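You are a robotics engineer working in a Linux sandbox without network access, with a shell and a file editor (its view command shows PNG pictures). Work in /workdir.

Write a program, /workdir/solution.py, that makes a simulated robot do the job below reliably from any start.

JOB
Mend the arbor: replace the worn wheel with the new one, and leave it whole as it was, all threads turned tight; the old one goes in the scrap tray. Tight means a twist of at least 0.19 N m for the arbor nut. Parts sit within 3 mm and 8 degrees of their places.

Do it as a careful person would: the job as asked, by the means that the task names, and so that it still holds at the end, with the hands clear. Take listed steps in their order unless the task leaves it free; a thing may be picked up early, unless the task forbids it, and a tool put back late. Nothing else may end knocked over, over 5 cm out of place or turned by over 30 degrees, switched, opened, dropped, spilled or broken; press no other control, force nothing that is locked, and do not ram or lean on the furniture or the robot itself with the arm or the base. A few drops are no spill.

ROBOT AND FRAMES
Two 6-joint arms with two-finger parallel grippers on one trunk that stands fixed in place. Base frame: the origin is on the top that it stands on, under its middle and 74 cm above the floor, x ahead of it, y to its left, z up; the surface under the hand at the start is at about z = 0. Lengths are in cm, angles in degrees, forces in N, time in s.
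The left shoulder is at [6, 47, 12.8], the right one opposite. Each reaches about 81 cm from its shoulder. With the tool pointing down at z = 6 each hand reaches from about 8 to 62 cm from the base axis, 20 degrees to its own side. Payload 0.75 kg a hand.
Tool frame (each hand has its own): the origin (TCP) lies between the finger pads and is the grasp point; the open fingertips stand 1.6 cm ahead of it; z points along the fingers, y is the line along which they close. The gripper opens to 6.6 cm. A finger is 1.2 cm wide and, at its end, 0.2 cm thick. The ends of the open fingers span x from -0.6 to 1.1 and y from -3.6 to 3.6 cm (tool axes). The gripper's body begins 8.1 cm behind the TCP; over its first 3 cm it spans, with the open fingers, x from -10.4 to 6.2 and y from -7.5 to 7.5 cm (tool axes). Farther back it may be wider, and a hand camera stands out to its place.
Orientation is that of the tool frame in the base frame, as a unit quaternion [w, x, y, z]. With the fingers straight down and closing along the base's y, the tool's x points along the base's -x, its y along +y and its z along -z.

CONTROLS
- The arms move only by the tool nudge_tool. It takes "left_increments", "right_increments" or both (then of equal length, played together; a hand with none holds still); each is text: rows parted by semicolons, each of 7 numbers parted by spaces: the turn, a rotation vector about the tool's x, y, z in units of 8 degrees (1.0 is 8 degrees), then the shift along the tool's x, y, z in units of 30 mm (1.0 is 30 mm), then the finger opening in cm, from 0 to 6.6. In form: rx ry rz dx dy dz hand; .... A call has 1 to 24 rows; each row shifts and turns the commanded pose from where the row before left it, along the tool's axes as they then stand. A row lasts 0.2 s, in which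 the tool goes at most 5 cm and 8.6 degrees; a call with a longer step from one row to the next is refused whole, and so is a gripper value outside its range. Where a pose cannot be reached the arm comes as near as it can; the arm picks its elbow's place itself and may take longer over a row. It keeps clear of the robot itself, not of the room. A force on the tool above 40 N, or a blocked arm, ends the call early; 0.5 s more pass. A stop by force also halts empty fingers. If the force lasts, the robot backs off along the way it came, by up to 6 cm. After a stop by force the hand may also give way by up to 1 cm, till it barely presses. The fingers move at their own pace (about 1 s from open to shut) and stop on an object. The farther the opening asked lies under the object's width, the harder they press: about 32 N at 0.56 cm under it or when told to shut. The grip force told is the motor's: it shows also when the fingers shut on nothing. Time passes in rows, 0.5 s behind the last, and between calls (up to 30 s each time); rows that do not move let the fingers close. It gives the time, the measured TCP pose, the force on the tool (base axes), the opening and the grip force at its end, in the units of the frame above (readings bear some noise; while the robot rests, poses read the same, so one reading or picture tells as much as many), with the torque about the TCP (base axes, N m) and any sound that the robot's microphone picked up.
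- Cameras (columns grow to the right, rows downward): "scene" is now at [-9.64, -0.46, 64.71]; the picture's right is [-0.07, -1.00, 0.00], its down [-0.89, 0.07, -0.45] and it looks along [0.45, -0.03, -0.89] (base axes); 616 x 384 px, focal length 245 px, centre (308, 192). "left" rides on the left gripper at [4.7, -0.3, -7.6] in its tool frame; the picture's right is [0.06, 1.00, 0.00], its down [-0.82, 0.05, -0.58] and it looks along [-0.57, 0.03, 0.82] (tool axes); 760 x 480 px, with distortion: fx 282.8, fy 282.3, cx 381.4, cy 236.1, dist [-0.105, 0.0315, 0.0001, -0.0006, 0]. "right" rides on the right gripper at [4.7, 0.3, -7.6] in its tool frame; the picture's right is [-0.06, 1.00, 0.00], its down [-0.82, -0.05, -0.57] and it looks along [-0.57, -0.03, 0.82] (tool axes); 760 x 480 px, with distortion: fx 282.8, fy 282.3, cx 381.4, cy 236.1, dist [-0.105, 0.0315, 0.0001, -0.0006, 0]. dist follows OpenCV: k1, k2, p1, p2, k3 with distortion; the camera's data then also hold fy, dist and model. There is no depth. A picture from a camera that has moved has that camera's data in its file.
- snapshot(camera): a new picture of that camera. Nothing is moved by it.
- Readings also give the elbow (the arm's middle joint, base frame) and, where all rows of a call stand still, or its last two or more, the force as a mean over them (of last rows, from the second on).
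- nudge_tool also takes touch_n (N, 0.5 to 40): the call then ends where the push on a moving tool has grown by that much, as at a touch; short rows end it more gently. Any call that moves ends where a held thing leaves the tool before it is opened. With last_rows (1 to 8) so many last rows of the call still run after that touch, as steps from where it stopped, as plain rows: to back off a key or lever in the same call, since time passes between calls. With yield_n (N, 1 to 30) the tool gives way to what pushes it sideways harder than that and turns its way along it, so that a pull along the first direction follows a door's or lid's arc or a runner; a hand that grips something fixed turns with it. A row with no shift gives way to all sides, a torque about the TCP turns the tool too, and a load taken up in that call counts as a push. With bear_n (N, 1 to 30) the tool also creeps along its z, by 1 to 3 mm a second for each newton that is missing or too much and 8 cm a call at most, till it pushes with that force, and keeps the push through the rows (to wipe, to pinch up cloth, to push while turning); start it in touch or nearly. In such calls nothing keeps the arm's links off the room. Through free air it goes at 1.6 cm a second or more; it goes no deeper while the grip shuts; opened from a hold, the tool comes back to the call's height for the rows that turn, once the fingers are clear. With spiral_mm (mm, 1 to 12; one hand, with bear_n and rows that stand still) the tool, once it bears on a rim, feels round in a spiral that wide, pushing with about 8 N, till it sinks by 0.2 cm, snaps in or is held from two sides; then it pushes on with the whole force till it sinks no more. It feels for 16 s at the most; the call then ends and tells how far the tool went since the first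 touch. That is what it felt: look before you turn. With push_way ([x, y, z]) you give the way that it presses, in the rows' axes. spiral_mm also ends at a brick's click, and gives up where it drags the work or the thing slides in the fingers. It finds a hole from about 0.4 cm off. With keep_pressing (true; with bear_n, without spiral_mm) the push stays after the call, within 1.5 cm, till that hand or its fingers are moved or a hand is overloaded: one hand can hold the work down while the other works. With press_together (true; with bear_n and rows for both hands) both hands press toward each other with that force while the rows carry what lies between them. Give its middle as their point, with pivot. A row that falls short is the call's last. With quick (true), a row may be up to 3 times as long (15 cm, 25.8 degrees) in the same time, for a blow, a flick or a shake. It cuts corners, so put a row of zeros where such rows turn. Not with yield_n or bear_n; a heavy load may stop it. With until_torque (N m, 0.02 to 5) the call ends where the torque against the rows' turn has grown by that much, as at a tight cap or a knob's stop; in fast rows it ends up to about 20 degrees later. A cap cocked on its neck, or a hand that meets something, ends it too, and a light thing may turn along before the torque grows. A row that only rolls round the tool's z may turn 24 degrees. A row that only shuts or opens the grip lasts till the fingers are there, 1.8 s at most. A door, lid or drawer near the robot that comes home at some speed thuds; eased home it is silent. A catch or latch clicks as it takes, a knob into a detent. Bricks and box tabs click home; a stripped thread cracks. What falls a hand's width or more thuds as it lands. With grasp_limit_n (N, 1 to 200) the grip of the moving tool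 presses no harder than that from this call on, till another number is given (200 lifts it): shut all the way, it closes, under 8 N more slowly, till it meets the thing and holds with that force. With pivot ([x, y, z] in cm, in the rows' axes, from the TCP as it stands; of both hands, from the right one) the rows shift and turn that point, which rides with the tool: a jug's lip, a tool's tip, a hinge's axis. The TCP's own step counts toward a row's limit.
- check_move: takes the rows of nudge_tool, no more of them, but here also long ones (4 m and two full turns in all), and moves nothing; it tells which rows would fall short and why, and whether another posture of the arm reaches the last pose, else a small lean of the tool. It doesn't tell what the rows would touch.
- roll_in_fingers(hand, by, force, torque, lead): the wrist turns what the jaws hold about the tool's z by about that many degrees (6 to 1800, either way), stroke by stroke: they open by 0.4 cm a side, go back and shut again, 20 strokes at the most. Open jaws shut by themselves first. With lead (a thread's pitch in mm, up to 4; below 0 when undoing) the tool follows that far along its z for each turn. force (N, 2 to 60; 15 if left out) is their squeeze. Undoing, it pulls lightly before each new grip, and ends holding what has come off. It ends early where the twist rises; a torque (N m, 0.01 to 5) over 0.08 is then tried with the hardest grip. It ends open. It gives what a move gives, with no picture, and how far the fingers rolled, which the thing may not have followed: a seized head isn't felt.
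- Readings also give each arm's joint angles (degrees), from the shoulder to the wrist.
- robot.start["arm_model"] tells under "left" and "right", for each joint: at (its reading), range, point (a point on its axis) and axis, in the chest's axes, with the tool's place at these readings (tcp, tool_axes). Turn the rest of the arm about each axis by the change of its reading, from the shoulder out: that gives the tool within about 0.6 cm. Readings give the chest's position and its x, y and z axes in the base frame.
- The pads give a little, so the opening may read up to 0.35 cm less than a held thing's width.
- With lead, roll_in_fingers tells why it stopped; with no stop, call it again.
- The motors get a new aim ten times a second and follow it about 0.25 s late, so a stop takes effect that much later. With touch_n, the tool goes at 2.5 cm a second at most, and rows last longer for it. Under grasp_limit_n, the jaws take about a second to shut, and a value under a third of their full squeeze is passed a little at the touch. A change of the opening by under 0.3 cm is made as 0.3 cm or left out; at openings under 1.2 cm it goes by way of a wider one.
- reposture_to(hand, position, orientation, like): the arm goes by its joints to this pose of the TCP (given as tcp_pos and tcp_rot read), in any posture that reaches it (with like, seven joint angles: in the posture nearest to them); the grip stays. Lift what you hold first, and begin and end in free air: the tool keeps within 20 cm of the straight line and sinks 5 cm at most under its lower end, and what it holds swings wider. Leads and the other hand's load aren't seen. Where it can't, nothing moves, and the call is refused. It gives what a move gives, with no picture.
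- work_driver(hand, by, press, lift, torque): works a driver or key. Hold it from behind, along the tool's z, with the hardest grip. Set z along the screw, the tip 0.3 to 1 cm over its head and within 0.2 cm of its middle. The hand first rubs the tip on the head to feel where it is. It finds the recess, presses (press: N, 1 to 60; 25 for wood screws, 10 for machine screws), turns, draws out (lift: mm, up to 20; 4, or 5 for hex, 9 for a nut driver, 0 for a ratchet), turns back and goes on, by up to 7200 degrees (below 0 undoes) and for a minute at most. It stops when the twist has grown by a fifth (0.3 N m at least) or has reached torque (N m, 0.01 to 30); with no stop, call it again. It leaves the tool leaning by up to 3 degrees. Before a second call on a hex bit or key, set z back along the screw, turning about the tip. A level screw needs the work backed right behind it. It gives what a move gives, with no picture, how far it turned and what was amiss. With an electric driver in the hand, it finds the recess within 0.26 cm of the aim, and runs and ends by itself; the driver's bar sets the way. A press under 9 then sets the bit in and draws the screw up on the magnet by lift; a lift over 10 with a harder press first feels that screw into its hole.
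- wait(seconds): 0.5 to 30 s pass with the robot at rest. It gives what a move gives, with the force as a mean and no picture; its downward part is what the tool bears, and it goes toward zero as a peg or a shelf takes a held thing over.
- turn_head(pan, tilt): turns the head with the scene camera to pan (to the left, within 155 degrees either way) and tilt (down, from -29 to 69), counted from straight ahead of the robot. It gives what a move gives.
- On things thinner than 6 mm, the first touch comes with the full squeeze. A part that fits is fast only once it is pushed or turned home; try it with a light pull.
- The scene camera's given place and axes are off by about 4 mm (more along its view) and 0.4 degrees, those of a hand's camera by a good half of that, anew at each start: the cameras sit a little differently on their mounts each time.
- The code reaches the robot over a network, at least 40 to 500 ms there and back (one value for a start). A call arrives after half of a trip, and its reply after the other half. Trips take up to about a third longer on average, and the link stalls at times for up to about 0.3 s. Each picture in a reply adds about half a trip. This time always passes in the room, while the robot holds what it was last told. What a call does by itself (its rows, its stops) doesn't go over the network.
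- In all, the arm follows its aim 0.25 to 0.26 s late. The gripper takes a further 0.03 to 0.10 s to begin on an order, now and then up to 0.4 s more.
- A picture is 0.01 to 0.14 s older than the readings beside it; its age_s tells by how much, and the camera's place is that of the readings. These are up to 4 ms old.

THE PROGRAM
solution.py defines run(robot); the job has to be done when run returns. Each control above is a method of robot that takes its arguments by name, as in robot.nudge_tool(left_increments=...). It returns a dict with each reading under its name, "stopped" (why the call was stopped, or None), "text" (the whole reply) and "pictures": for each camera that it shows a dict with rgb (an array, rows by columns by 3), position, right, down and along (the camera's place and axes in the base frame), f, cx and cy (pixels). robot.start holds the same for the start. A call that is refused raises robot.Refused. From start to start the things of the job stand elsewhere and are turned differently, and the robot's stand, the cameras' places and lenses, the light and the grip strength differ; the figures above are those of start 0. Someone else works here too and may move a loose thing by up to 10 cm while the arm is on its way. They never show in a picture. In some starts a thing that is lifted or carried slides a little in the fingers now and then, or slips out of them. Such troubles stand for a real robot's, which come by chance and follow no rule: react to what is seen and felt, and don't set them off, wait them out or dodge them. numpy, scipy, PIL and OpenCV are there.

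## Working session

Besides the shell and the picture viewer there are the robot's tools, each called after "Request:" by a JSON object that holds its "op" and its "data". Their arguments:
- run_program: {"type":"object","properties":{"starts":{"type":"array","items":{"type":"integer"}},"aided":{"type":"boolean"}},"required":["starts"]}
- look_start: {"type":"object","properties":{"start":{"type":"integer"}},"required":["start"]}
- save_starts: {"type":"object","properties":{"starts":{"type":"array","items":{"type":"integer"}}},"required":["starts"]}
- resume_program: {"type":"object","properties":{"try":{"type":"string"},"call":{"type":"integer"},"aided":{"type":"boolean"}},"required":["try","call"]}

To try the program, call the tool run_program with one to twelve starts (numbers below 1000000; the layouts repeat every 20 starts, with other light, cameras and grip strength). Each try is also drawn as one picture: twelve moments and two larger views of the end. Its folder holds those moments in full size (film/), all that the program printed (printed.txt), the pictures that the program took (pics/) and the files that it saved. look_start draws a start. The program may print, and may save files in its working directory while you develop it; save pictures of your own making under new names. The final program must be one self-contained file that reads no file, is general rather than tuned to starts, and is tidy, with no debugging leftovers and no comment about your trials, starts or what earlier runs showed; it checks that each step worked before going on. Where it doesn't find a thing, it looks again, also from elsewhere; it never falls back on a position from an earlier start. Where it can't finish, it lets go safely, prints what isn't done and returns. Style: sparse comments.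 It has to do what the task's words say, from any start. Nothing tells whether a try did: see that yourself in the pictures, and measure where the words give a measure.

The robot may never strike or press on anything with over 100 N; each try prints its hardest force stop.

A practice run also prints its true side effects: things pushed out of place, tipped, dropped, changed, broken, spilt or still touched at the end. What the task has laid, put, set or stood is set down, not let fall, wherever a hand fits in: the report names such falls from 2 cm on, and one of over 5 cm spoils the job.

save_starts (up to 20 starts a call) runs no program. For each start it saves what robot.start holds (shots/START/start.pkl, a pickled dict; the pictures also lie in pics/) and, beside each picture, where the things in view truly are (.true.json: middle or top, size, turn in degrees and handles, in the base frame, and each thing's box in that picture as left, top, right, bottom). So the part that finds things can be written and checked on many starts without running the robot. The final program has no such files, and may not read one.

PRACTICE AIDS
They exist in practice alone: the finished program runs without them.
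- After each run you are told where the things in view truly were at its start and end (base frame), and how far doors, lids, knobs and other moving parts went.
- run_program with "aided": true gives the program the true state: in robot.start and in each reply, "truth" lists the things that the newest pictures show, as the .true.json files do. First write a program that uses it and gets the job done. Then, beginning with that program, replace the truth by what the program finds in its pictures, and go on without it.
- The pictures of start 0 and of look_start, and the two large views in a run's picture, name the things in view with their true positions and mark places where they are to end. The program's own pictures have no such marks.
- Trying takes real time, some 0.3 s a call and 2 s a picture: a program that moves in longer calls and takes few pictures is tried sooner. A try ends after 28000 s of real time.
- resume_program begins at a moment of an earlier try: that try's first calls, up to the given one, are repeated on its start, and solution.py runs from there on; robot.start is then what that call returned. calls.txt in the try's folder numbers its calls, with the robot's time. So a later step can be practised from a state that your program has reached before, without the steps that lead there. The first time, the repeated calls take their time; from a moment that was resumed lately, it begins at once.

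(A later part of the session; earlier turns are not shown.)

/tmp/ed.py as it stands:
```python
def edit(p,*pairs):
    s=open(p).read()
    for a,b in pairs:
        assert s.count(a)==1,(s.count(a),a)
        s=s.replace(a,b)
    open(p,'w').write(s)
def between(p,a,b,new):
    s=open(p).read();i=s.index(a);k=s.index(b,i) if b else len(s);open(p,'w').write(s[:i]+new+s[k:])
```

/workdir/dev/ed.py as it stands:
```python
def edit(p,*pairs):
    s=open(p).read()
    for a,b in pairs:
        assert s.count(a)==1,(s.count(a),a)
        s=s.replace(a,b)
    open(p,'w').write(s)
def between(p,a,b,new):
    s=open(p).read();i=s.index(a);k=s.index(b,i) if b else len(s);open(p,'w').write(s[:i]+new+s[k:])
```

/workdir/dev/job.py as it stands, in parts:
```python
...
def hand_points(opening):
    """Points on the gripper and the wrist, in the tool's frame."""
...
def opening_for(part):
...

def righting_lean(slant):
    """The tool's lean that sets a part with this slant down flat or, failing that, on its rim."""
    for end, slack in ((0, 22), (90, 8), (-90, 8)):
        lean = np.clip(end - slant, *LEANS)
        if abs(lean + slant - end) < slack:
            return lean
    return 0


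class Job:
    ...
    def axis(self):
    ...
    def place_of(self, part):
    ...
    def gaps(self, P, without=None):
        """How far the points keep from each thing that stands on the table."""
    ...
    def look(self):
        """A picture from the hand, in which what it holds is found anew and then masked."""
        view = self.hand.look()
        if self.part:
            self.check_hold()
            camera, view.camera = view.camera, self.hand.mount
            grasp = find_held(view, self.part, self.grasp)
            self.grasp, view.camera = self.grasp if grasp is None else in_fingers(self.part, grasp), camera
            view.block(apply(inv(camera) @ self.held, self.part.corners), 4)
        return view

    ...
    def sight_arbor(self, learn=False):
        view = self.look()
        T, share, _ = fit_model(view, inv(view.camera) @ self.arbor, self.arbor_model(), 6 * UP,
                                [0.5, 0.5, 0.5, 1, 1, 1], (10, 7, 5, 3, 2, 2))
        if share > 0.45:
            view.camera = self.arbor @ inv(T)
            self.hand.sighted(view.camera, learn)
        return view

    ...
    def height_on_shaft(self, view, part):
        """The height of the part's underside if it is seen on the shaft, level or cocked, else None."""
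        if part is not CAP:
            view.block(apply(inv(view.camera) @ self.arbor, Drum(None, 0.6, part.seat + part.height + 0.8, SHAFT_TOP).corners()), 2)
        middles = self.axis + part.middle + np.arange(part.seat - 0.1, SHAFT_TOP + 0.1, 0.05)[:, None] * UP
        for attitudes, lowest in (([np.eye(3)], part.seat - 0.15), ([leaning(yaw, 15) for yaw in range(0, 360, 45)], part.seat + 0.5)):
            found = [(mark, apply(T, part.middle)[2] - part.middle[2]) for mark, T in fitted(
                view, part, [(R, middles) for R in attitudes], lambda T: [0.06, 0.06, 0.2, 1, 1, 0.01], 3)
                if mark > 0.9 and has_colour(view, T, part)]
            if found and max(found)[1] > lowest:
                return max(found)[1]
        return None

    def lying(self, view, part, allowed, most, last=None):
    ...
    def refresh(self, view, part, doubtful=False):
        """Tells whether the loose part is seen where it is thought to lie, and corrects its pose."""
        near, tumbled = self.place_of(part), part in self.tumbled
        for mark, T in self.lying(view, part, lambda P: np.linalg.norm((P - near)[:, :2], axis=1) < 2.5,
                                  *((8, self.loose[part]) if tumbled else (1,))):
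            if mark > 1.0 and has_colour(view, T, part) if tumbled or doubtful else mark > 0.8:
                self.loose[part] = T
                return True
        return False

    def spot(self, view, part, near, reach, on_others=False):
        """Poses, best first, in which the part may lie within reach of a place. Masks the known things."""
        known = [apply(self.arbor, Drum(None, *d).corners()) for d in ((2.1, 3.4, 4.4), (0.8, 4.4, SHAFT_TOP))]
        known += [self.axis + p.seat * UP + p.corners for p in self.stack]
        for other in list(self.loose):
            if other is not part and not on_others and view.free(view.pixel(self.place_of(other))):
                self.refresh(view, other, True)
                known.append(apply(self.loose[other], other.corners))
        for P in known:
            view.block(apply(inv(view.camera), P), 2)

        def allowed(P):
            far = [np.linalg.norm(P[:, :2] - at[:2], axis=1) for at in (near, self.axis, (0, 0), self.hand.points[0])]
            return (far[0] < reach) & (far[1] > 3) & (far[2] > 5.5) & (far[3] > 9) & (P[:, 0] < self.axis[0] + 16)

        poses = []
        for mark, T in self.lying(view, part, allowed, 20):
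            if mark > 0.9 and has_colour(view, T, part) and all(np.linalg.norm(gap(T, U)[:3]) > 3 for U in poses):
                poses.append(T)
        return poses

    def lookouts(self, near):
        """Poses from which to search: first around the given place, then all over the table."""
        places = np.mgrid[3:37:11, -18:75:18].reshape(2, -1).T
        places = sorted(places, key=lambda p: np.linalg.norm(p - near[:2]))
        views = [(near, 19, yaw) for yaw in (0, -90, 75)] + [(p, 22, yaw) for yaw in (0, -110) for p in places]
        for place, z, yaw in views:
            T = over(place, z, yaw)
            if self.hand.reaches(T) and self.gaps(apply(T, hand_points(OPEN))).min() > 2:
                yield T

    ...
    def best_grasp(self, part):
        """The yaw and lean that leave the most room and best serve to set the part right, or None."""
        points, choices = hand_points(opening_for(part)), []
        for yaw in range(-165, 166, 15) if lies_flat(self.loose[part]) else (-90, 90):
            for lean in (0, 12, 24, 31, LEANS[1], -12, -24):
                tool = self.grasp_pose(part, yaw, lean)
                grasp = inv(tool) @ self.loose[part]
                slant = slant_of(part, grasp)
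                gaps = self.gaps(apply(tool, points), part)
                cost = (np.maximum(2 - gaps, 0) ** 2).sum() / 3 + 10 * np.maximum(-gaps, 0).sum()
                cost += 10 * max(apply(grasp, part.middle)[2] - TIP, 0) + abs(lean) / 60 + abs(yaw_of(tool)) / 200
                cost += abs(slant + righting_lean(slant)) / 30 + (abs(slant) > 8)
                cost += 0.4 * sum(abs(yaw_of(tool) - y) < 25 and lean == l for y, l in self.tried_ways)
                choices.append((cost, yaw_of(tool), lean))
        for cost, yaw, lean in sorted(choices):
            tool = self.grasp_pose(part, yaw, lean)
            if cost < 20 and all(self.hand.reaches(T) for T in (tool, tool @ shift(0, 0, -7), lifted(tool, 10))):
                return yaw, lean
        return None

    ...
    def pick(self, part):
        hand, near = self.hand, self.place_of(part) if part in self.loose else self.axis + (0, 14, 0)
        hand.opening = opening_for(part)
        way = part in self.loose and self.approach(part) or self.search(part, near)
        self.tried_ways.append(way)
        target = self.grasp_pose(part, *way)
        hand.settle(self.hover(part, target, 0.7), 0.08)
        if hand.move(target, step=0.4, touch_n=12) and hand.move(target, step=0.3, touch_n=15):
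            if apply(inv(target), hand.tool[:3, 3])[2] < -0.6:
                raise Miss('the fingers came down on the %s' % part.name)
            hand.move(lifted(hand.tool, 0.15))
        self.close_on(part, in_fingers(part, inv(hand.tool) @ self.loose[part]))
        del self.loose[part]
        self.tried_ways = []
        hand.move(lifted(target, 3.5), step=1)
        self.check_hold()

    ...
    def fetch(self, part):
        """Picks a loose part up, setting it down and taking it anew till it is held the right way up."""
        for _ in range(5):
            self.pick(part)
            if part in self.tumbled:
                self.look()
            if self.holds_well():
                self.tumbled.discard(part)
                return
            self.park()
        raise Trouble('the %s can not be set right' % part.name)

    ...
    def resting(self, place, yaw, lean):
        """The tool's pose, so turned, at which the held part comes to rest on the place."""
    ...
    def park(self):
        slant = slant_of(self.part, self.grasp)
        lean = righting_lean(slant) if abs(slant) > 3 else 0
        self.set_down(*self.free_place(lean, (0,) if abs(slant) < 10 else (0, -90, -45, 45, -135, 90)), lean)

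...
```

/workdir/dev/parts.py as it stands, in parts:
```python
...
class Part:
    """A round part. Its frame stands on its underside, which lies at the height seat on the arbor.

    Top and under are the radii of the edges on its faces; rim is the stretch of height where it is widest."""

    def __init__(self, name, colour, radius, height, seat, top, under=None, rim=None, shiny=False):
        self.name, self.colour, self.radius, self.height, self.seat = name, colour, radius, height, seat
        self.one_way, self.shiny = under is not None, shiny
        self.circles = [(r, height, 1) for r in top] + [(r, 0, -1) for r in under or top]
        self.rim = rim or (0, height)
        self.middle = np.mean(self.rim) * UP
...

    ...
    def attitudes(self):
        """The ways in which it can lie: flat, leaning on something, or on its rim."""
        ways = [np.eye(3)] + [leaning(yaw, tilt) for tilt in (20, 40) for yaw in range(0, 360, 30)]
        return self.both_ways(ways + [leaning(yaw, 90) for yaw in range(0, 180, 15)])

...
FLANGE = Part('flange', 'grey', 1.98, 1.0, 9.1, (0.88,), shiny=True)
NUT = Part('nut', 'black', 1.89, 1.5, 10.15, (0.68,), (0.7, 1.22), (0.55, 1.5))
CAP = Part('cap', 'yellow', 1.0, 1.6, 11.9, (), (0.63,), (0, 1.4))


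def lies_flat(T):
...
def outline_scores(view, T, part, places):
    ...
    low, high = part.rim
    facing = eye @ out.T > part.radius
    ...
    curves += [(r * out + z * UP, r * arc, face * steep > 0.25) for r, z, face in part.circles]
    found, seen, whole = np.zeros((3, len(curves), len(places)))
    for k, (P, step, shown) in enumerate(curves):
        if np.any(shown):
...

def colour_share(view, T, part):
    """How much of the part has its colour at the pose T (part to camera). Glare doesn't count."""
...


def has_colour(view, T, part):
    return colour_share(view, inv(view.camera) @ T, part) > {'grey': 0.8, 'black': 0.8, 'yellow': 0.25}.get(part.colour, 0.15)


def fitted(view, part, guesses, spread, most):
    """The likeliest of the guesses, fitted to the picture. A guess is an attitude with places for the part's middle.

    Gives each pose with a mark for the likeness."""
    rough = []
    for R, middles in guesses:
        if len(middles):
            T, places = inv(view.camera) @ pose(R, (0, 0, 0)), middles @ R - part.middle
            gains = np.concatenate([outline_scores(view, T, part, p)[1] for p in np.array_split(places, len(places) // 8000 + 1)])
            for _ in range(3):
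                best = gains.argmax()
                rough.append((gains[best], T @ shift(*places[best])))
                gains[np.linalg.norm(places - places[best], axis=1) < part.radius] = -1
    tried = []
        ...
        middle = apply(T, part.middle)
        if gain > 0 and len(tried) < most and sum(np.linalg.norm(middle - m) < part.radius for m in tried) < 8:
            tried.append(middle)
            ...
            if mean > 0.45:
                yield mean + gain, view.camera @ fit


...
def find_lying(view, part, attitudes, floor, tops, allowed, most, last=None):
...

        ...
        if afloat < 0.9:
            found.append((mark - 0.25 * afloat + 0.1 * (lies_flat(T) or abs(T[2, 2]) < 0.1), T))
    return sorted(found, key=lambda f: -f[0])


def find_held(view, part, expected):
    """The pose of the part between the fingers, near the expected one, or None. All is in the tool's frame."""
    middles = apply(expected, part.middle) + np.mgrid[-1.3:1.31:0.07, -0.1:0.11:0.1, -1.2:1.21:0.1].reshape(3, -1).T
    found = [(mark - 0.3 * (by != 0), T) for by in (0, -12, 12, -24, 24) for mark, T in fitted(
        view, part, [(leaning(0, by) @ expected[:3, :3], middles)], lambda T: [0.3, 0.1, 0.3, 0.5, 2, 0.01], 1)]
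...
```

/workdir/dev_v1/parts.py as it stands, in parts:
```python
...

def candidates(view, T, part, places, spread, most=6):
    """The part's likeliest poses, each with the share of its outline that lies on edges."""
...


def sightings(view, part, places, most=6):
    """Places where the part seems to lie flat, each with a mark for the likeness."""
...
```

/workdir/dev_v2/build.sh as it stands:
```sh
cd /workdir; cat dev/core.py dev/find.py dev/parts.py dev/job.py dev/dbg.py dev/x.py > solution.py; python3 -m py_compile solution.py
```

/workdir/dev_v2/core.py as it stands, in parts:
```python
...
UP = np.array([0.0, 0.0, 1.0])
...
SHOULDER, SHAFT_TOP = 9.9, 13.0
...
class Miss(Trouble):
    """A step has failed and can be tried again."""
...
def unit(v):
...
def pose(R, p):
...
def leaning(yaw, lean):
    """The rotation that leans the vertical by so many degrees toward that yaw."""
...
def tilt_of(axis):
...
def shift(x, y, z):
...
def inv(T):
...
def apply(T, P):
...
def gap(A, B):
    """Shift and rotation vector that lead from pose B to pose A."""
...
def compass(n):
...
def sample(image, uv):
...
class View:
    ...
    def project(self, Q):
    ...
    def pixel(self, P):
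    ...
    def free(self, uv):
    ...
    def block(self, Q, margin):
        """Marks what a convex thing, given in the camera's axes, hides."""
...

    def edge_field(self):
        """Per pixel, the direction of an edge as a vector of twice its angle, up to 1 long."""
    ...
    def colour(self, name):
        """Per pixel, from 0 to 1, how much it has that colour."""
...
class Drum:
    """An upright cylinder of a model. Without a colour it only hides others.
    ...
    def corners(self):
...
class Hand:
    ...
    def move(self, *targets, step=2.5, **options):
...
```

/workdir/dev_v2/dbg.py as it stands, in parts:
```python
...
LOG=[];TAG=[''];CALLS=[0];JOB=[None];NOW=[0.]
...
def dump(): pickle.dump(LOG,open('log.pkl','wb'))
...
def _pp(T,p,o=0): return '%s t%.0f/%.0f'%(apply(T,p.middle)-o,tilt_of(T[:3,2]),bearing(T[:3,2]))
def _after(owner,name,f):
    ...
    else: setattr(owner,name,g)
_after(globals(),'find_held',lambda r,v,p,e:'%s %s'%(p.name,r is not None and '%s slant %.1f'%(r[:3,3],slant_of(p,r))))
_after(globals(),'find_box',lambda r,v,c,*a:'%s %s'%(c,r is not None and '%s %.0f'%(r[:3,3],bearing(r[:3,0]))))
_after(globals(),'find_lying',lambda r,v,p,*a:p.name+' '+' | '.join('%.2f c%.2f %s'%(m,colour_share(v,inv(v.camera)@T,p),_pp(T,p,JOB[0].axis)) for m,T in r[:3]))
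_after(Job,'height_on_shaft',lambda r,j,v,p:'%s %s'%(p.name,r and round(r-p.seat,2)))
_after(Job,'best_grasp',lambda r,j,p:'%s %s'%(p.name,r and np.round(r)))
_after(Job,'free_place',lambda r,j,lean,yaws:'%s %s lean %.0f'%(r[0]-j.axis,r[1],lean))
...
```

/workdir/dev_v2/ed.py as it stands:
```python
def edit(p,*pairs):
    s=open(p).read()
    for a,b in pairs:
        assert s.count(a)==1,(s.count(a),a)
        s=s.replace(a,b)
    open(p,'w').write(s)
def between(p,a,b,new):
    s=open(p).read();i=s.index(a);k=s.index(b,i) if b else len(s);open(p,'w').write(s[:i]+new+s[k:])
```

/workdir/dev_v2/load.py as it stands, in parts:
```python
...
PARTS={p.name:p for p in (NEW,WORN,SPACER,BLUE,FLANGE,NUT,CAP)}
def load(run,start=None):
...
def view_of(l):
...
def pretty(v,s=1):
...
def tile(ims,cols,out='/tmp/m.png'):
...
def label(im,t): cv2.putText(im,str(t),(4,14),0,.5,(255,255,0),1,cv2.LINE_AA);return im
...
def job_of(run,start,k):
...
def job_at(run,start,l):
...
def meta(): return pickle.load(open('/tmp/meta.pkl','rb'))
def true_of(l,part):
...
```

View /tmp/m.png

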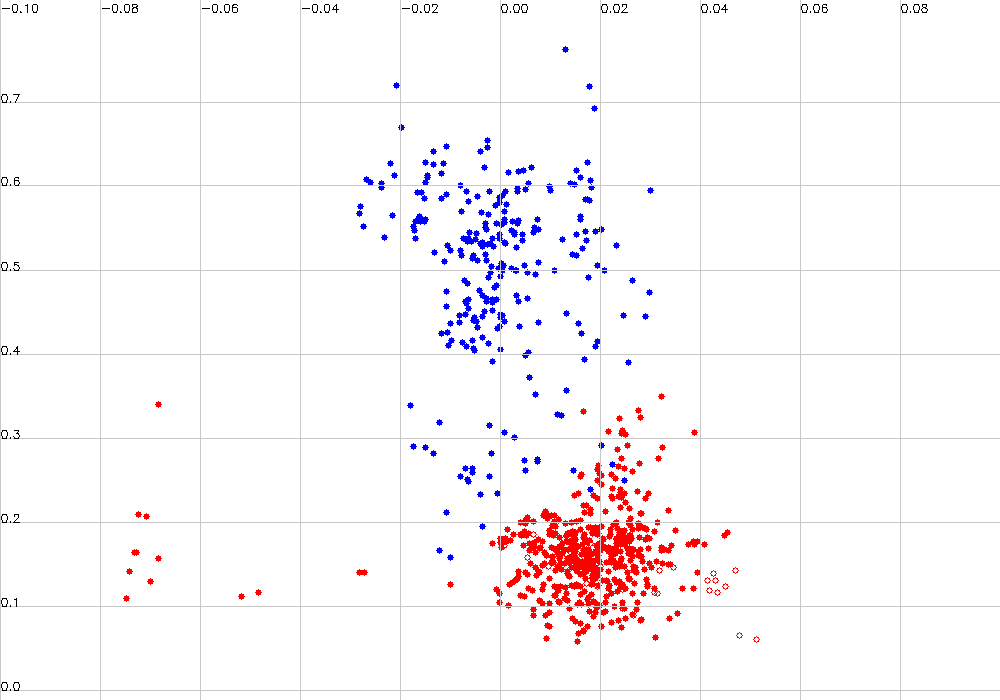

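```bash
cd /workdir && cat > /tmp/sv.py <<'EOF'
exec(open('/workdir/dev/load.py').read())
M=meta();J={};out={}
def feats(v,T,part):
    mask=np.zeros_like(v.blocked);cv2.fillConvexPoly(mask,cv2.convexHull(np.int32(v.project(apply(inv(v.camera)@T,part.corners)))),1)
    px=v.rgb[mask>v.blocked];c=px.mean(0)
    return colour_share(v,inv(v.camera)@T,part),np.percentile(px.mean(1),10)-5*(c[2]-c[0])/(c.sum()+.1)
for key,l in M.items():
    if l['part'] or 'camera' not in l or not l['tag'].startswith(('put_on','recover','reach_down')): continue
    if key[:2] not in J: J[key[:2]]=job_of(key[0],key[1],0)
    j=J[key[:2]];v=view_of(l);v.camera=l['camera']
    p=PARTS[l['tag'].split(' ',1)[1]];t=true_of(l,p)
    if not t or np.linalg.norm(np.array(t['centre'])[:2]-j.axis[:2])>1.5: continue
    if p is not CAP: v.block(apply(inv(v.camera) @ j.arbor, Drum(None, 0.6, p.seat + p.height + 0.8, SHAFT_TOP).corners()), 2)
    out.setdefault(p.name,[]).append(feats(v,shift(*j.axis[:2],t['centre'][2]-p.height/2),p))
for n,r in out.items(): r=np.array(r);print(n,len(r),'col',np.percentile(r[:,0],[0,5,50,100]),'light',np.percentile(r[:,1],[0,5,50,95,100]))
EOF
python3 /tmp/sv.py
```

```text
cap 81 col [0.97 0.97 0.98 0.99] light [2.09 2.16 2.27 2.36 2.38]
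nut 85 col [0.88 0.93 0.97 0.99] light [-0.14 -0.1  -0.02  0.04  0.06]
flange 74 col [0.96 0.98 0.99 1.  ] light [0.21 0.27 0.36 0.43 0.45]
blue wheel 75 col [0.44 0.46 0.47 0.53] light [0.1  0.15 0.25 0.37 0.41]
spacer 72 col [0.84 0.86 0.92 0.98] light [1.62 1.65 1.79 1.94 2.02]
worn wheel 45 col [0.25 0.28 0.39 0.43] light [0.59 0.65 0.77 0.92 0.93]
new wheel 23 col [0.44 0.45 0.46 0.48] light [1.01 1.02 1.1  1.17 1.18]
```

```bash
cd /workdir && cat > /tmp/e2.py <<'EOF'
exec(open('dev/ed.py').read())
between('dev/parts.py','def colour_share(','def fitted(','''def has_colour(view, T, part):
    """Tells whether the picture shows the part's colour where it would be at that pose. Glare doesn't count."""
    mask = np.zeros_like(view.blocked)
    cv2.fillConvexPoly(mask, cv2.convexHull(np.int32(view.pixel(apply(T, part.corners)))), 1)
    mask = mask > view.blocked
    if part in (NUT, FLANGE) and mask.any():
        # Both can look grey, but the nut is bluer, and its bore and wall stay dark.
        r, g, b = view.rgb[mask].mean(0)
        blue = (b - r) / (r + g + b + 0.1)
        light = np.percentile(view.rgb[mask].mean(1), 10) - 5 * blue
        if blue < -0.04 or (light > 0.25 if part is NUT else light < 0.17):
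            return False
    mask &= ~view.glare | (part is FLANGE)
    return view.colour(part.colour)[mask].sum() / (mask.sum() + 20) > COLOUR_SHARES[part.colour]


''')
edit('dev/parts.py',("CAP = Part('cap', 'yellow', 1.0, 1.6, 11.9, (), (0.63,), (0, 1.4))\n","CAP = Part('cap', 'yellow', 1.0, 1.6, 11.9, (), (0.63,), (0, 1.4))\nCOLOUR_SHARES = {'pink': 0.25, 'maroon': 0.15, 'blue': 0.2, 'yellow': 0.5, 'grey': 0.8, 'black': 0.8}\n"))
edit('dev/dbg.py',("'%.2f c%.2f %s'%(m,colour_share(v,inv(v.camera)@T,p),","'%.2f c%d %s'%(m,has_colour(v,T,p),"))
EOF
python3 /tmp/e2.py
cat > /tmp/c.py <<'EOF'
exec(open('/workdir/dev/load.py').read())
M=meta();J={};ims=[];keys=[]
for key,l in sorted(M.items()):
    t=true_of(l,CAP)
    if l['part']=='cap' or not t or not 60<t['tilt']<120 or t['centre'][2]>4: continue
    v=view_of(l);c=np.array(t['centre']);d=np.linalg.norm(c-v.camera[:3,3])
    if d>24 or not v.free(v.pixel(c[None]))[0]: continue
    keys.append(key)
    if key[:2] not in J: J[key[:2]]=job_of(key[0],key[1],0)
    j=J[key[:2]];j.loose={};j.tumbled={CAP}
    R=j.lying(v,CAP,lambda P:np.linalg.norm((P-c)[:,:2],axis=1)<2.5,8)
    u=v.pixel(c[None])[0];s=int(1.9*283/d);k=75/s
    im=cv2.resize(cv2.getRectSubPix(pretty(v),(2*s,2*s),tuple(map(float,u))),(150,150),interpolation=cv2.INTER_CUBIC)
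    txt=''
    if R:
        m,T=R[0];a,b=(v.pixel(apply(T,[(0,0,0),(0,0,1.6)]))-u)*k+75
        cv2.arrowedLine(im,tuple(np.int32(a)),tuple(np.int32(b)),(255,0,0),1)
        o=[x for x,U in R if U[:3,2]@T[:3,2]<.7];txt='%.2f %.2f t%.0f'%(m,max(o,default=0),tilt_of(T[:3,2]))
    cv2.putText(im,txt,(4,144),0,.45,(0,0,255))
    ims.append(label(im,'%d %d %d'%(len(ims),key[1],key[2])))
print(len(ims));tile(ims[:56],8);pickle.dump(keys,open('/tmp/capkeys.pkl','wb'))
EOF
python3 /tmp/c.py
```

```text
176
```

View /tmp/m.png

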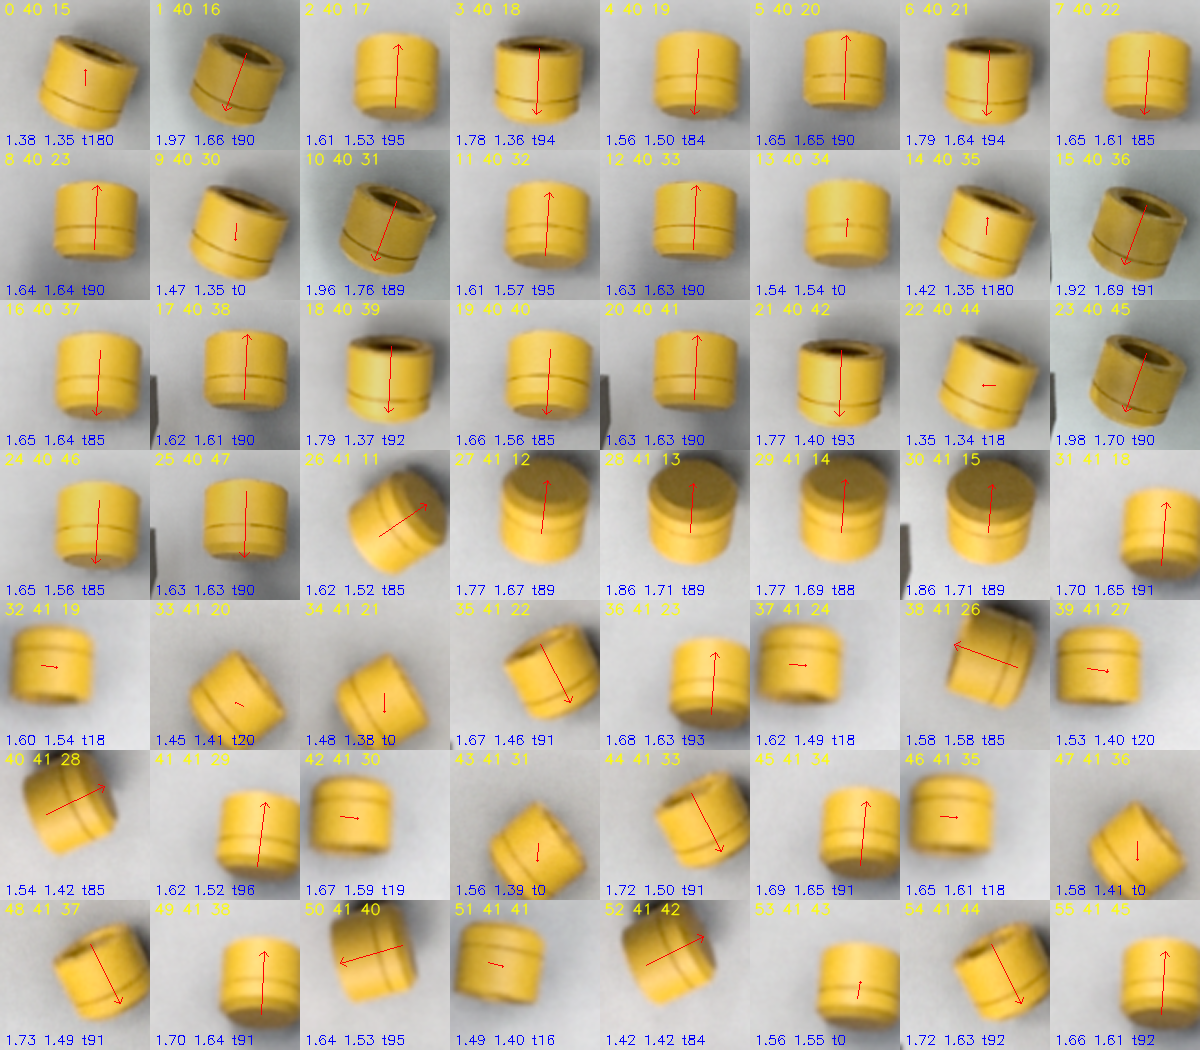

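```bash
cd /workdir && cat > /tmp/e3.py <<'EOF'
exec(open('dev/ed.py').read())
edit('dev/parts.py',
("    Top and under are the radii of the edges on its faces; rim is the stretch of height where it is widest.\"\"\"",
 "    Top and under are the radii of the edges on its faces; rim is the stretch of height where it is widest, and\n    seams are the heights of lines around it.\"\"\""),
("top, under=None, rim=None, shiny=False):","top, under=None, rim=None, seams=(), shiny=False):"),
("self.one_way, self.shiny = under is not None, shiny","self.one_way, self.seams, self.shiny = under is not None, seams, shiny"),
("(), (0.63,), (0, 1.4))","(), (0.63,), (0, 1.4), (1.1,))"),
("    found, seen, whole = np.zeros(","    curves += [(part.radius * out + z * UP, part.radius * arc, unit(eye) @ out.T > 0.5) for z in part.seams]\n    found, seen, whole = np.zeros("),
)
EOF
python3 /tmp/e3.py
cat > /tmp/c2.py <<'EOF'
exec(open('/workdir/dev/load.py').read())
import random
cv2.setNumThreads(1)
M=meta();J={};keys=pickle.load(open('/tmp/capkeys.pkl','rb'))[::2]
random.seed(0)
up=[k for k,l in sorted(M.items()) if l['part']!='cap' and (t:=true_of(l,CAP)) and t['centre'][2]<4 and not 60<t['tilt']<120 and 'cap' in l['tag']]
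keys+=random.sample(up,50)
for cfg in sys.argv[1:]:
    exec(cfg);res=[];ims=[]
    for key in keys:
        l=M[key];t=true_of(l,CAP);v=view_of(l);c=np.array(t['centre']);d=np.linalg.norm(c-v.camera[:3,3])
        if d>24 or not v.free(v.pixel(c[None]))[0]: continue
        if key[:2] not in J: J[key[:2]]=job_of(key[0],key[1],0)
        j=J[key[:2]];j.loose={};j.tumbled={CAP}
        R=j.lying(v,CAP,lambda P:np.linalg.norm((P-c)[:,:2],axis=1)<2.5,8)
        if not R: res.append((key,t,None,0,0));continue
        m,T=R[0];o=max([x for x,U in R if U[:3,2]@T[:3,2]<.7],default=0)
        res.append((key,t,T,m,o))
    side=[r for r in res if 60<r[1]['tilt']<120];flat=[r for r in res if r not in side]
    ok=lambda r:r[2] is not None and abs(tilt_of(r[2][:3,2])-r[1]['tilt'])<15
    G={}
    for r in side:
        if ok(r): G.setdefault((r[0][:2],tuple(np.round(r[1]['centre'][:2],0)),round(r[1]['yaw']/10)),[]).append(r)
    bad=0
    for g in G.values():
        ax=sum(r[2][:3,2]*(r[3]-r[4]) for r in g);bad+=sum(r[2][:3,2]@ax<0 for r in g)
    print(cfg,'side',len(side),'tilt ok',sum(map(ok,side)),'reversed',bad,'lead',np.percentile([r[3]-r[4] for r in side if ok(r)],[10,50]),'| flat',len(flat),sum(map(ok,flat)),'lead',np.percentile([r[3]-r[4] for r in flat if ok(r)],[10,50]),'min mark',np.sort([r[3] for r in flat])[:3],flush=True)
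EOF
export OMP_NUM_THREADS=1 OPENBLAS_NUM_THREADS=1; python3 /tmp/c2.py 'CAP.seams=()' 'CAP.seams=(1.1,)' 'CAP.seams=(1.05,)' & python3 /tmp/c2.py 'CAP.seams=(1.15,)' 'CAP.seams=(1.1,1.1)' 'CAP.seams=(1.2,)'; wait
```

```text
CAP.seams=() side 88 tilt ok 66 reversed 32 lead [0.   0.05] | flat 39 39 lead [0.27 0.48] min mark [1.56 1.75 1.78]
CAP.seams=(1.15,) side 88 tilt ok 22 reversed 3 lead [0.02 0.07] | flat 39 39 lead [0.27 0.48] min mark [1.56 1.65 1.73]
CAP.seams=(1.1,) side 88 tilt ok 27 reversed 2 lead [0.04 0.11] | flat 39 39 lead [0.27 0.48] min mark [1.56 1.64 1.68]
CAP.seams=(1.1,1.1) side 88 tilt ok 11 reversed 0 lead [0.04 0.09] | flat 39 39 lead [0.29 0.46] min mark [1.47 1.65 1.8 ]
CAP.seams=(1.05,) side 88 tilt ok 29 reversed 1 lead [0.03 0.13] | flat 39 39 lead [0.27 0.48] min mark [1.56 1.6  1.68]
CAP.seams=(1.2,) side 88 tilt ok 35 reversed 10 lead [0.02 0.13] | flat 39 39 lead [0.27 0.48] min mark [1.56 1.68 1.73]
```

```bash
cd /workdir && cat > /tmp/e4.py <<'EOF'
exec(open('dev/ed.py').read())
edit('dev/parts.py',
("is the stretch of height where it is widest, and\n    seams are the heights of lines around it.\"\"\"","is the stretch of height where it is widest.\"\"\""),
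("rim=None, seams=(), shiny=False):","rim=None, shiny=False):"),
("self.one_way, self.seams, self.shiny = under is not None, seams, shiny","self.one_way, self.shiny = under is not None, shiny"),
("(), (0.63,), (0, 1.4), (1.1,))\n","(), (0.63,), (0, 1.4))\nCAP_SEAM = 1.1\nSEAMC, SEAMW = 0.05, 0.4\n"),
("    curves += [(part.radius * out + z * UP, part.radius * arc, unit(eye) @ out.T > 0.5) for z in part.seams]\n",""),
("def fitted(",'''def seam_shows(view, T):
    """From 0 to 1, how clearly the dark line near the cap's closed end is seen where this pose has it."""
    out = compass(30)
    out = out[out @ unit(apply(inv(T), view.camera[:3, 3])) > 0.5]
    if not len(out):
        return 0
    P = CAP.radius * out[:, None] + (CAP_SEAM + np.arange(-0.25, 0.26, 0.05))[:, None] * UP
    light = sample(view.rgb, view.pixel(apply(T, P))).mean((0, 2))
    return np.clip((np.minimum(light[:-6], light[6:]) / light[3:-3] - 1).max() / SEAMC, 0, 1)


def fitted('''),
("                yield mean + gain, view.camera @ fit\n","                yield mean + gain + (SEAMW * seam_shows(view, view.camera @ fit) if part is CAP else 0), view.camera @ fit\n"),
)
EOF
python3 /tmp/e4.py
export OMP_NUM_THREADS=1 OPENBLAS_NUM_THREADS=1; python3 /tmp/c2.py 'CAP_SEAM=1.1' 'CAP_SEAM=1.05' 'CAP_SEAM=1.15' & python3 /tmp/c2.py 'SEAMC=0.03' 'SEAMC=0.08' 'SEAMC=0.05;SEAMW=.6'; wait
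```

```text
CAP_SEAM=1.1 side 88 tilt ok 68 reversed 19 lead [0.04 0.34] | flat 39 39 lead [0.27 0.48] min mark [1.56 1.83 1.83]
SEAMC=0.03 side 88 tilt ok 68 reversed 19 lead [0.05 0.33] | flat 39 39 lead [0.27 0.48] min mark [1.56 1.83 1.83]
CAP_SEAM=1.05 side 88 tilt ok 68 reversed 19 lead [0.04 0.36] | flat 39 39 lead [0.29 0.48] min mark [1.56 1.83 1.83]
SEAMC=0.08 side 88 tilt ok 68 reversed 19 lead [0.03 0.34] | flat 39 39 lead [0.28 0.48] min mark [1.56 1.83 1.83]
CAP_SEAM=1.15 side 88 tilt ok 67 reversed 20 lead [0.02 0.25] | flat 39 39 lead [0.27 0.48] min mark [1.56 1.83 1.83]
SEAMC=0.05;SEAMW=.6 side 88 tilt ok 65 reversed 16 lead [0.05 0.51] | flat 39 39 lead [0.27 0.48] min mark [1.56 1.83 1.83]
```

```bash
cd /workdir && sed -i 's/for m in tried) < 8:/for m in tried) < NEAR:/' dev/parts.py && sed -i 's/^SEAMC, SEAMW = 0.05, 0.4/SEAMC, SEAMW, NEAR = 0.05, 0.4, 8/' dev/parts.py && sed -i 's/<2.5,8)/<2.5,NEAR)/' /tmp/c2.py /tmp/c.py && export OMP_NUM_THREADS=1 OPENBLAS_NUM_THREADS=1; (time python3 /tmp/c2.py 'NEAR=16' 'NEAR=30') & sed -e 's/^M=meta()/NEAR=30;M=meta()/' -e 's/^    keys.append(key)/    keys.append(key)\n    if len(keys)%3: continue/' /tmp/c.py > /tmp/c3.py; python3 /tmp/c3.py; wait
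```

```text
58
NEAR=16 side 88 tilt ok 78 reversed 5 lead [0.12 0.36] | flat 39 39 lead [0.23 0.37] min mark [1.56 1.83 1.83]
NEAR=30 side 88 tilt ok 81 reversed 2 lead [0.08 0.34] | flat 39 39 lead [0.23 0.31] min mark [1.56 1.83 1.83]
real	5m7.008s
user	5m4.270s
sys	0m0.810s
```

View /tmp/m.png

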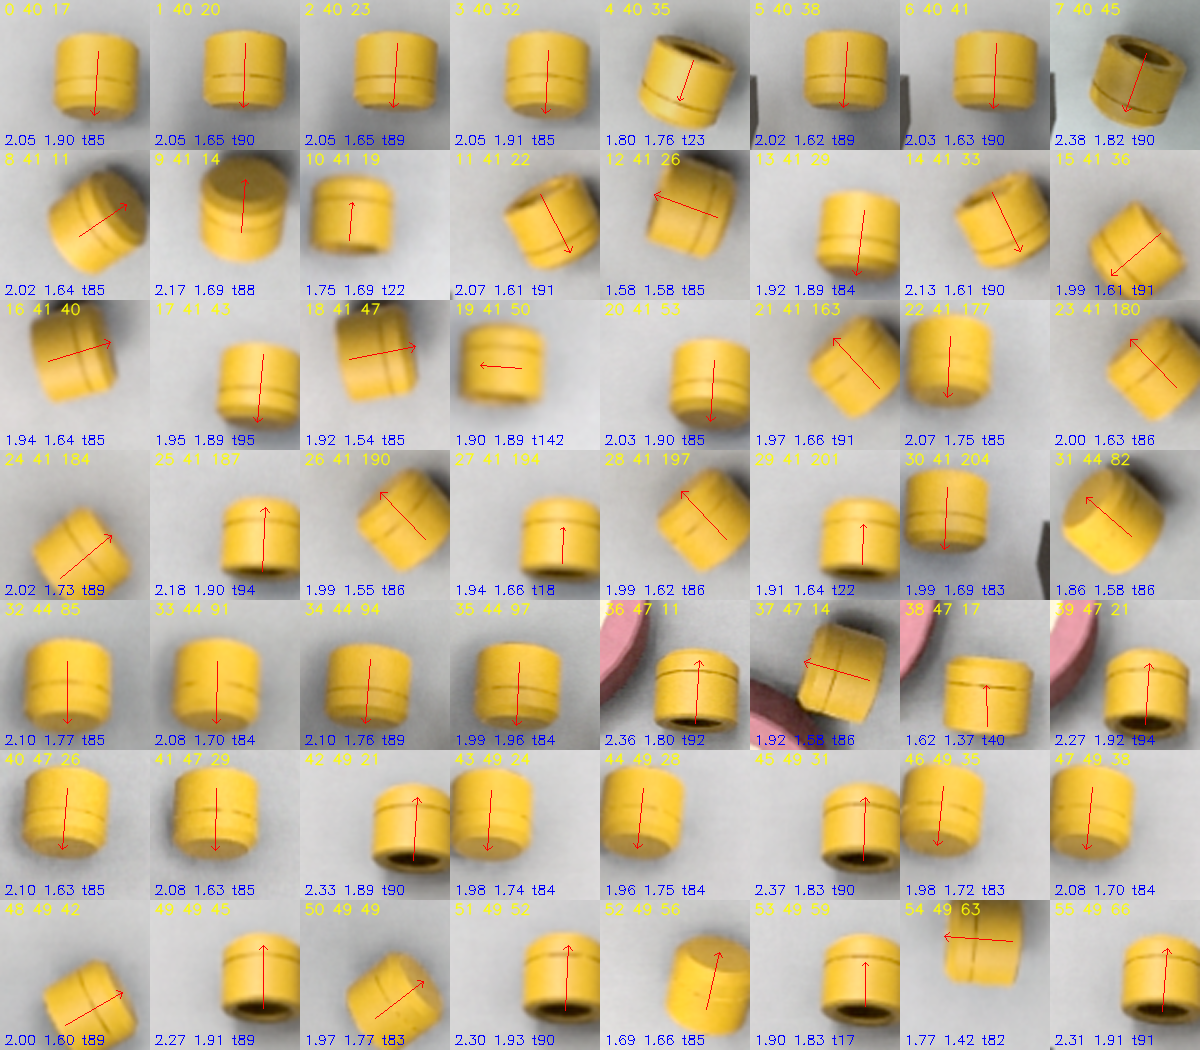

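```bash
cd /workdir && cat > /tmp/e5.py <<'EOF'
exec(open('dev/ed.py').read())
edit('dev/parts.py',
('''        """The ways in which it can lie: flat, leaning on something, or on its rim."""
        ways = [np.eye(3)] + [leaning(yaw, tilt) for tilt in (20, 40) for yaw in range(0, 360, 30)]
''','''        """The ways in which it can lie: flat, on its rim or, if it is wide enough, leaning on something."""
        ways = [np.eye(3)] + [leaning(yaw, tilt) for tilt in (20, 40) for yaw in range(0, 360, 30) if self.radius > 1.5]
'''))
EOF
python3 /tmp/e5.py; export OMP_NUM_THREADS=1 OPENBLAS_NUM_THREADS=1; time python3 /tmp/c2.py 'NEAR=8' 'NEAR=12' & python3 /tmp/c2.py 'NEAR=12;CAP_SEAM=1.07;SEAMW=.3' 'SEAMW=.5;SEAMC=.08'; wait
```

```text
NEAR=8 side 88 tilt ok 88 reversed 4 lead [0.14 0.37] | flat 39 39 lead [0.24 0.34] min mark [1.56 1.83 1.83]
NEAR=12;CAP_SEAM=1.07;SEAMW=.3 side 88 tilt ok 88 reversed 3 lead [0.13 0.28] | flat 39 39 lead [0.29 0.37] min mark [1.56 1.83 1.83]
NEAR=12 side 88 tilt ok 88 reversed 4 lead [0.14 0.37] | flat 39 39 lead [0.24 0.34] min mark [1.56 1.83 1.83]
SEAMW=.5;SEAMC=.08 side 88 tilt ok 88 reversed 2 lead [0.25 0.47] | flat 39 39 lead [0.3  0.35] min mark [1.56 1.83 1.83]
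real	2m2.491s
user	2m0.270s
sys	0m0.702s
```

```bash
cd /workdir && cat > /tmp/e6.py <<'EOF'
exec(open('dev/ed.py').read())
edit('dev/parts.py',
("CAP_SEAM = 1.1\nSEAMC, SEAMW, NEAR = 0.05, 0.4, 8\n","CAP_SEAM = 1.07\n"),
("/ SEAMC, 0, 1)","/ 0.08, 0, 1)"),("SEAMW *","0.5 *"),("< NEAR:","< 10:"),
("            found.append((mark - 0.25 * afloat + 0.1 * (lies_flat(T) or abs(T[2, 2]) < 0.1), T))",
 "            steady, unchanged = lies_flat(T) or abs(T[2, 2]) < 0.1, last is not None and T[:3, 2] @ last[:3, 2] > 0.95\n            found.append((mark - 0.25 * afloat + 0.1 * steady + 0.1 * unchanged, T))"),
("def find_held(view, part, expected):","def find_held(view, part, expected, sure):"),
("mark - 0.3 * (by != 0)","mark - (0.6 if sure else 0.3) * (by != 0)"),
)
edit('dev/job.py',
("find_held(view, self.part, self.grasp)","find_held(view, self.part, self.grasp, self.part not in self.tumbled)"),
("def righting_lean(slant):","def righting_lean(part, slant):"),
("    for end, slack in ((0, 22), (90, 8), (-90, 8)):","    on_rim = 0.68 * np.degrees(np.arctan(np.ptp(part.rim) / 2 / part.radius))\n    for end, slack in ((0, 22), (90, on_rim), (-90, on_rim)):"),
("abs(slant + righting_lean(slant))","abs(slant + righting_lean(part, slant))"),
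("lean = righting_lean(slant) if","lean = righting_lean(self.part, slant) if"),
("        for _ in range(5):\n            self.pick(part)","        for _ in range(7):\n            self.pick(part)"),
("*((8, self.loose[part]) if","*((10, self.loose[part]) if"),
("        if hand.move(target, step=0.4, touch_n=12) and hand.move(target, step=0.3, touch_n=15):",
 "        if all(hand.move(target, step=0.4, touch_n=touch) for touch in (12, 15, 18)):"),
)
between('dev/job.py','    def spot(self','    def lookouts(','''    def sightings(self, view, part, near, reach, least=0.9):
        """Poses, best first, in which the part may lie within reach of a place."""
        def allowed(P):
            far = [np.linalg.norm(P[:, :2] - at[:2], axis=1) for at in (near, self.axis, (0, 0), self.hand.points[0])]
            return (far[0] < reach) & (far[1] > 3) & (far[2] > 5.5) & (far[3] > 9) & (P[:, 0] < self.axis[0] + 16)

        poses = []
        for mark, T in self.lying(view, part, allowed, 20):
            if mark > least and has_colour(view, T, part) and all(np.linalg.norm(gap(T, U)[:3]) > 3 for U in poses):
                poses.append(T)
        return poses

    def remap(self, view, parts):
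        """Masks the arbor and these loose parts, following those that have moved. Tells whether any has."""
        for drum in ((2.1, 3.4, 4.4), (0.8, 4.4, SHAFT_TOP)):
            view.hide(apply(self.arbor, Drum(None, *drum).corners()))
        for part in self.stack:
            view.hide(self.axis + part.seat * UP + part.corners)
        before = {p: self.place_of(p) for p in parts}
        missing = [p for p in parts if view.shows(before[p]) and not self.refresh(view, p, True)]
        for part in sorted(parts, key=lambda p: p in missing):
            if part in missing:
                self.loose[part] = (self.sightings(view, part, before[part], 12, 1.25) + [self.loose[part]])[0]
            view.hide(apply(self.loose[part], part.corners))
        return any(np.linalg.norm(self.place_of(p) - before[p]) > 1.2 for p in parts)

    def spot(self, view, part, near, reach, on_others=False):
        self.remap(view, [p for p in self.loose if p is not part and not on_others])
        return self.sightings(view, part, near, reach)

''')
edit('dev/core.py',
('''    def edge_field(self):''','''    def shows(self, point):
        return apply(inv(self.camera), point)[2] > 2 and self.free(self.pixel(point))

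    def hide(self, P, margin=2):
        Q = apply(inv(self.camera), P)
        if Q[:, 2].min() > 0.5:
            self.block(Q, margin)

    def edge_field(self):'''))
edit('dev/job.py',
("            view.block(apply(inv(camera) @ self.held, self.part.corners), 4)","            view.hide(apply(self.held, self.part.corners), 4)"),
("            view.block(apply(inv(view.camera) @ self.arbor, Drum(None, 0.6, part.seat + part.height + 0.8, SHAFT_TOP).corners()), 2)",
 "            view.hide(apply(self.arbor, Drum(None, 0.6, part.seat + part.height + 0.8, SHAFT_TOP).corners()))"),
('''                view = self.look()
                if not self.refresh(view, part):
                    found''','''                view = self.look()
                if self.refresh(view, part):
                    if not close and self.remap(view, [p for p in self.loose if p is not part]):
                        break
                else:
                    found'''),
('''        self.look()
        target = self.resting(place, yaw, lean)
''','''        view, target = self.look(), None
'''),
)
edit('dev/job.py',('''        view, target = self.look(), None
''','''        moved = self.remap(self.look(), list(self.loose))
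        target = self.resting(place, yaw, lean)
        if moved and self.gaps(np.vstack([apply(target, hand_points(opening_for(part))), apply(target @ self.grasp, part.corners)])).min() < 0.3:
            raise Miss('the place for the %s is taken' % part.name)
'''))
edit('dev/dbg.py',("lambda r,v,p,e:","lambda r,v,p,e,s:"),
("_after(Job,'best_grasp'","""_remap=Job.remap
def _rm(self,view,parts):
    b={p:self.place_of(p) for p in parts};out=sys.stdout;sys.stdout=open(os.devnull,'w')
    try: r=_remap(self,view,parts)
    finally: sys.stdout=out
    for p in parts:
        if np.linalg.norm(self.place_of(p)-b[p])>1.2: print('      REMAP L%d'%(len(LOG)-1),p.name,b[p]-self.axis,'->',_pp(self.loose[p],p,self.axis))
    return r
Job.remap=_rm
_after(Job,'best_grasp'"""))
EOF
python3 /tmp/e6.py; grep -n "sightings" dev/*.py | grep -v "^dev/t"
```

```text
dev/core.py:414:        self.sightings = []
dev/core.py:484:            self.sightings.append((self.q, camera))
dev/core.py:488:                [gap(c @ inv(self.mount), self.modelled(q, x * spread)[0]) / noise for q, c in self.sightings]), x],
dev/job.py:235:    def sightings(self, view, part, near, reach, least=0.9):
dev/job.py:257:                self.loose[part] = (self.sightings(view, part, before[part], 12, 1.25) + [self.loose[part]])[0]
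dev/job.py:263:        return self.sightings(view, part, near, reach)
```

```bash
cd /workdir && cat > /tmp/e7.py <<'EOF'
exec(open('dev/ed.py').read())
edit('dev/core.py',('''        Q = apply(inv(self.camera), P)
        if Q[:, 2].min() > 0.5:
            self.block(Q, margin)
''','''        self.block(apply(inv(self.camera), P), margin)
'''))
s=open('dev/job.py').read().replace('def sightings(','def candidates(').replace('self.sightings(','self.candidates(');open('dev/job.py','w').write(s)
EOF
python3 /tmp/e7.py; cat > /tmp/rm.py <<'EOF'
exec(open('/workdir/dev/load.py').read())
import time,copy
cv2.setNumThreads(1)
M=meta();which=int(sys.argv[1]);n=0;T=[];E=[];t00=time.time()
for i,(key,l) in enumerate(sorted(M.items(),reverse=True)):
    if i%2!=which or not l['tag'].startswith(('approach','set_down')) or time.time()-t00>500: continue
    j=job_at(key[0],key[1],l);v=view_of(l);me=PARTS.get(l['tag'].split(' ',1)[1])
    j.tumbled={p for p,X in j.loose.items() if not X[2,2]>.985}
    if j.part: v.hide(apply(l['tool']@l['grasp'],j.part.corners),4)
    P=[p for p in j.loose if p is not me];b={p:j.place_of(p) for p in P}
    t0=time.time();j.remap(v,P);T.append(time.time()-t0)
    for p in P:
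        t=true_of(l,p);d=np.linalg.norm(j.place_of(p)-b[p])
        if t:
            e0,e1=[np.linalg.norm((x-t['centre'])[:2]) for x in (b[p],j.place_of(p))];E.append((e0,e1))
            if d>1.2 or e0>2 and v.shows(b[p]): print(key,l['tag'],p.name,'err %.1f -> %.1f'%(e0,e1),'shown',v.shows(np.array(t['centre'])))
        elif d>1.2: print(key,l['tag'],p.name,'moved %.1f, no truth'%d)
print(len(T),'time',np.percentile(T,[50,90,100]),np.percentile(E,[50,90,99],axis=0))
EOF
export OMP_NUM_THREADS=1 OPENBLAS_NUM_THREADS=1; python3 /tmp/rm.py 0 > /tmp/o0 & python3 /tmp/rm.py 1 > /tmp/o1; wait; cat /tmp/o0 /tmp/o1 | sort
```

```text
 [ 0.95  0.91]
 [ 0.97  0.92]
 [13.77 13.77]]
 [13.77 13.77]]
(24, 40, 100) approach flange new wheel err 7.0 -> 0.3 shown False
(24, 40, 59) approach nut cap err 3.4 -> 0.4 shown False
(24, 40, 60) approach nut cap err 3.4 -> 0.4 shown False
(24, 40, 61) approach nut cap err 3.4 -> 0.6 shown False
(24, 40, 61) approach nut new wheel err 7.2 -> 0.6 shown False
(24, 40, 62) approach nut new wheel err 7.2 -> 0.5 shown False
(24, 40, 64) set_down  cap err 3.4 -> 0.1 shown False
(24, 40, 65) approach nut cap err 3.4 -> 0.7 shown False
(24, 40, 65) approach nut new wheel err 7.2 -> 0.7 shown False
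(24, 40, 66) approach nut cap err 3.4 -> 0.6 shown False
(24, 40, 66) approach nut new wheel err 7.2 -> 0.6 shown False
(24, 40, 69) set_down  cap err 3.4 -> 0.7 shown False
(24, 40, 78) approach flange new wheel err 7.0 -> 0.2 shown False
(24, 40, 79) approach flange new wheel err 7.0 -> 0.4 shown False
(24, 40, 83) approach flange new wheel err 7.0 -> 0.4 shown False
(24, 40, 88) approach flange new wheel err 7.0 -> 0.4 shown False
(24, 40, 89) approach flange new wheel err 7.0 -> 0.3 shown False
(24, 40, 90) approach flange new wheel err 7.0 -> 0.3 shown False
(24, 40, 91) approach flange new wheel err 7.0 -> 0.3 shown False
(24, 40, 92) approach flange new wheel err 7.0 -> 0.3 shown False
(24, 40, 93) approach flange new wheel err 7.0 -> 0.3 shown False
(24, 40, 94) approach flange new wheel err 7.0 -> 0.4 shown False
(24, 40, 95) approach flange new wheel err 7.0 -> 0.3 shown False
(24, 40, 96) approach flange new wheel err 7.0 -> 0.3 shown False
(24, 40, 97) approach flange new wheel err 7.0 -> 0.3 shown False
(24, 40, 98) approach flange new wheel err 7.0 -> 0.4 shown False
(24, 40, 99) approach flange new wheel err 7.0 -> 0.3 shown False
(24, 41, 106) approach new wheel cap err 3.0 -> 0.8 shown False
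(24, 41, 110) approach spacer cap err 3.0 -> 0.7 shown False
(24, 41, 111) approach spacer cap err 3.0 -> 0.7 shown False
(24, 41, 115) approach spacer cap err 3.0 -> 0.7 shown False
(24, 41, 116) approach spacer cap err 3.0 -> 0.8 shown False
(24, 41, 117) approach spacer cap err 3.0 -> 0.8 shown False
(24, 41, 122) approach blue wheel cap err 3.0 -> 0.7 shown False
(24, 41, 130) approach nut cap err 3.0 -> 0.7 shown False
(24, 41, 131) approach nut cap err 3.0 -> 0.8 shown False
(24, 41, 77) approach spacer cap err 3.0 -> 0.7 shown False
(24, 41, 78) approach spacer cap err 3.0 -> 0.7 shown False
(24, 41, 82) approach spacer cap moved 3.5, no truth
(24, 41, 88) set_down  cap err 3.0 -> 0.7 shown False
(24, 41, 89) approach spacer cap err 3.0 -> 0.7 shown False
(24, 41, 90) approach spacer cap err 3.0 -> 0.7 shown False
(24, 41, 92) set_down  cap err 3.0 -> 0.7 shown False
(24, 41, 98) approach worn wheel blue wheel err 0.9 -> 0.7 shown False
(24, 44, 21) approach blue wheel cap err 3.5 -> 0.4 shown False
(24, 44, 22) approach blue wheel cap err 3.5 -> 0.4 shown False
(24, 44, 23) approach blue wheel cap err 3.5 -> 0.6 shown False
(24, 44, 24) approach blue wheel cap err 3.5 -> 0.4 shown False
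(24, 44, 38) approach new wheel cap err 3.4 -> 0.2 shown False
(24, 44, 42) approach spacer cap err 3.4 -> 0.4 shown False
(24, 44, 43) approach spacer cap err 3.4 -> 0.3 shown False
(24, 44, 46) approach blue wheel cap err 3.4 -> 0.7 shown False
(24, 44, 50) approach flange cap err 3.4 -> 0.1 shown False
(24, 44, 51) approach flange cap err 3.4 -> 0.1 shown False
(24, 44, 52) approach flange cap err 3.4 -> 0.0 shown False
(24, 44, 53) approach flange cap err 3.4 -> 0.1 shown False
(24, 44, 56) approach nut cap err 3.4 -> 0.7 shown False
(24, 44, 57) approach nut cap err 3.4 -> 0.2 shown False
458 time [0.07 0.22 0.62] [[ 0.56  0.56]
478 time [0.07 0.28 0.67] [[ 0.58  0.56]
```

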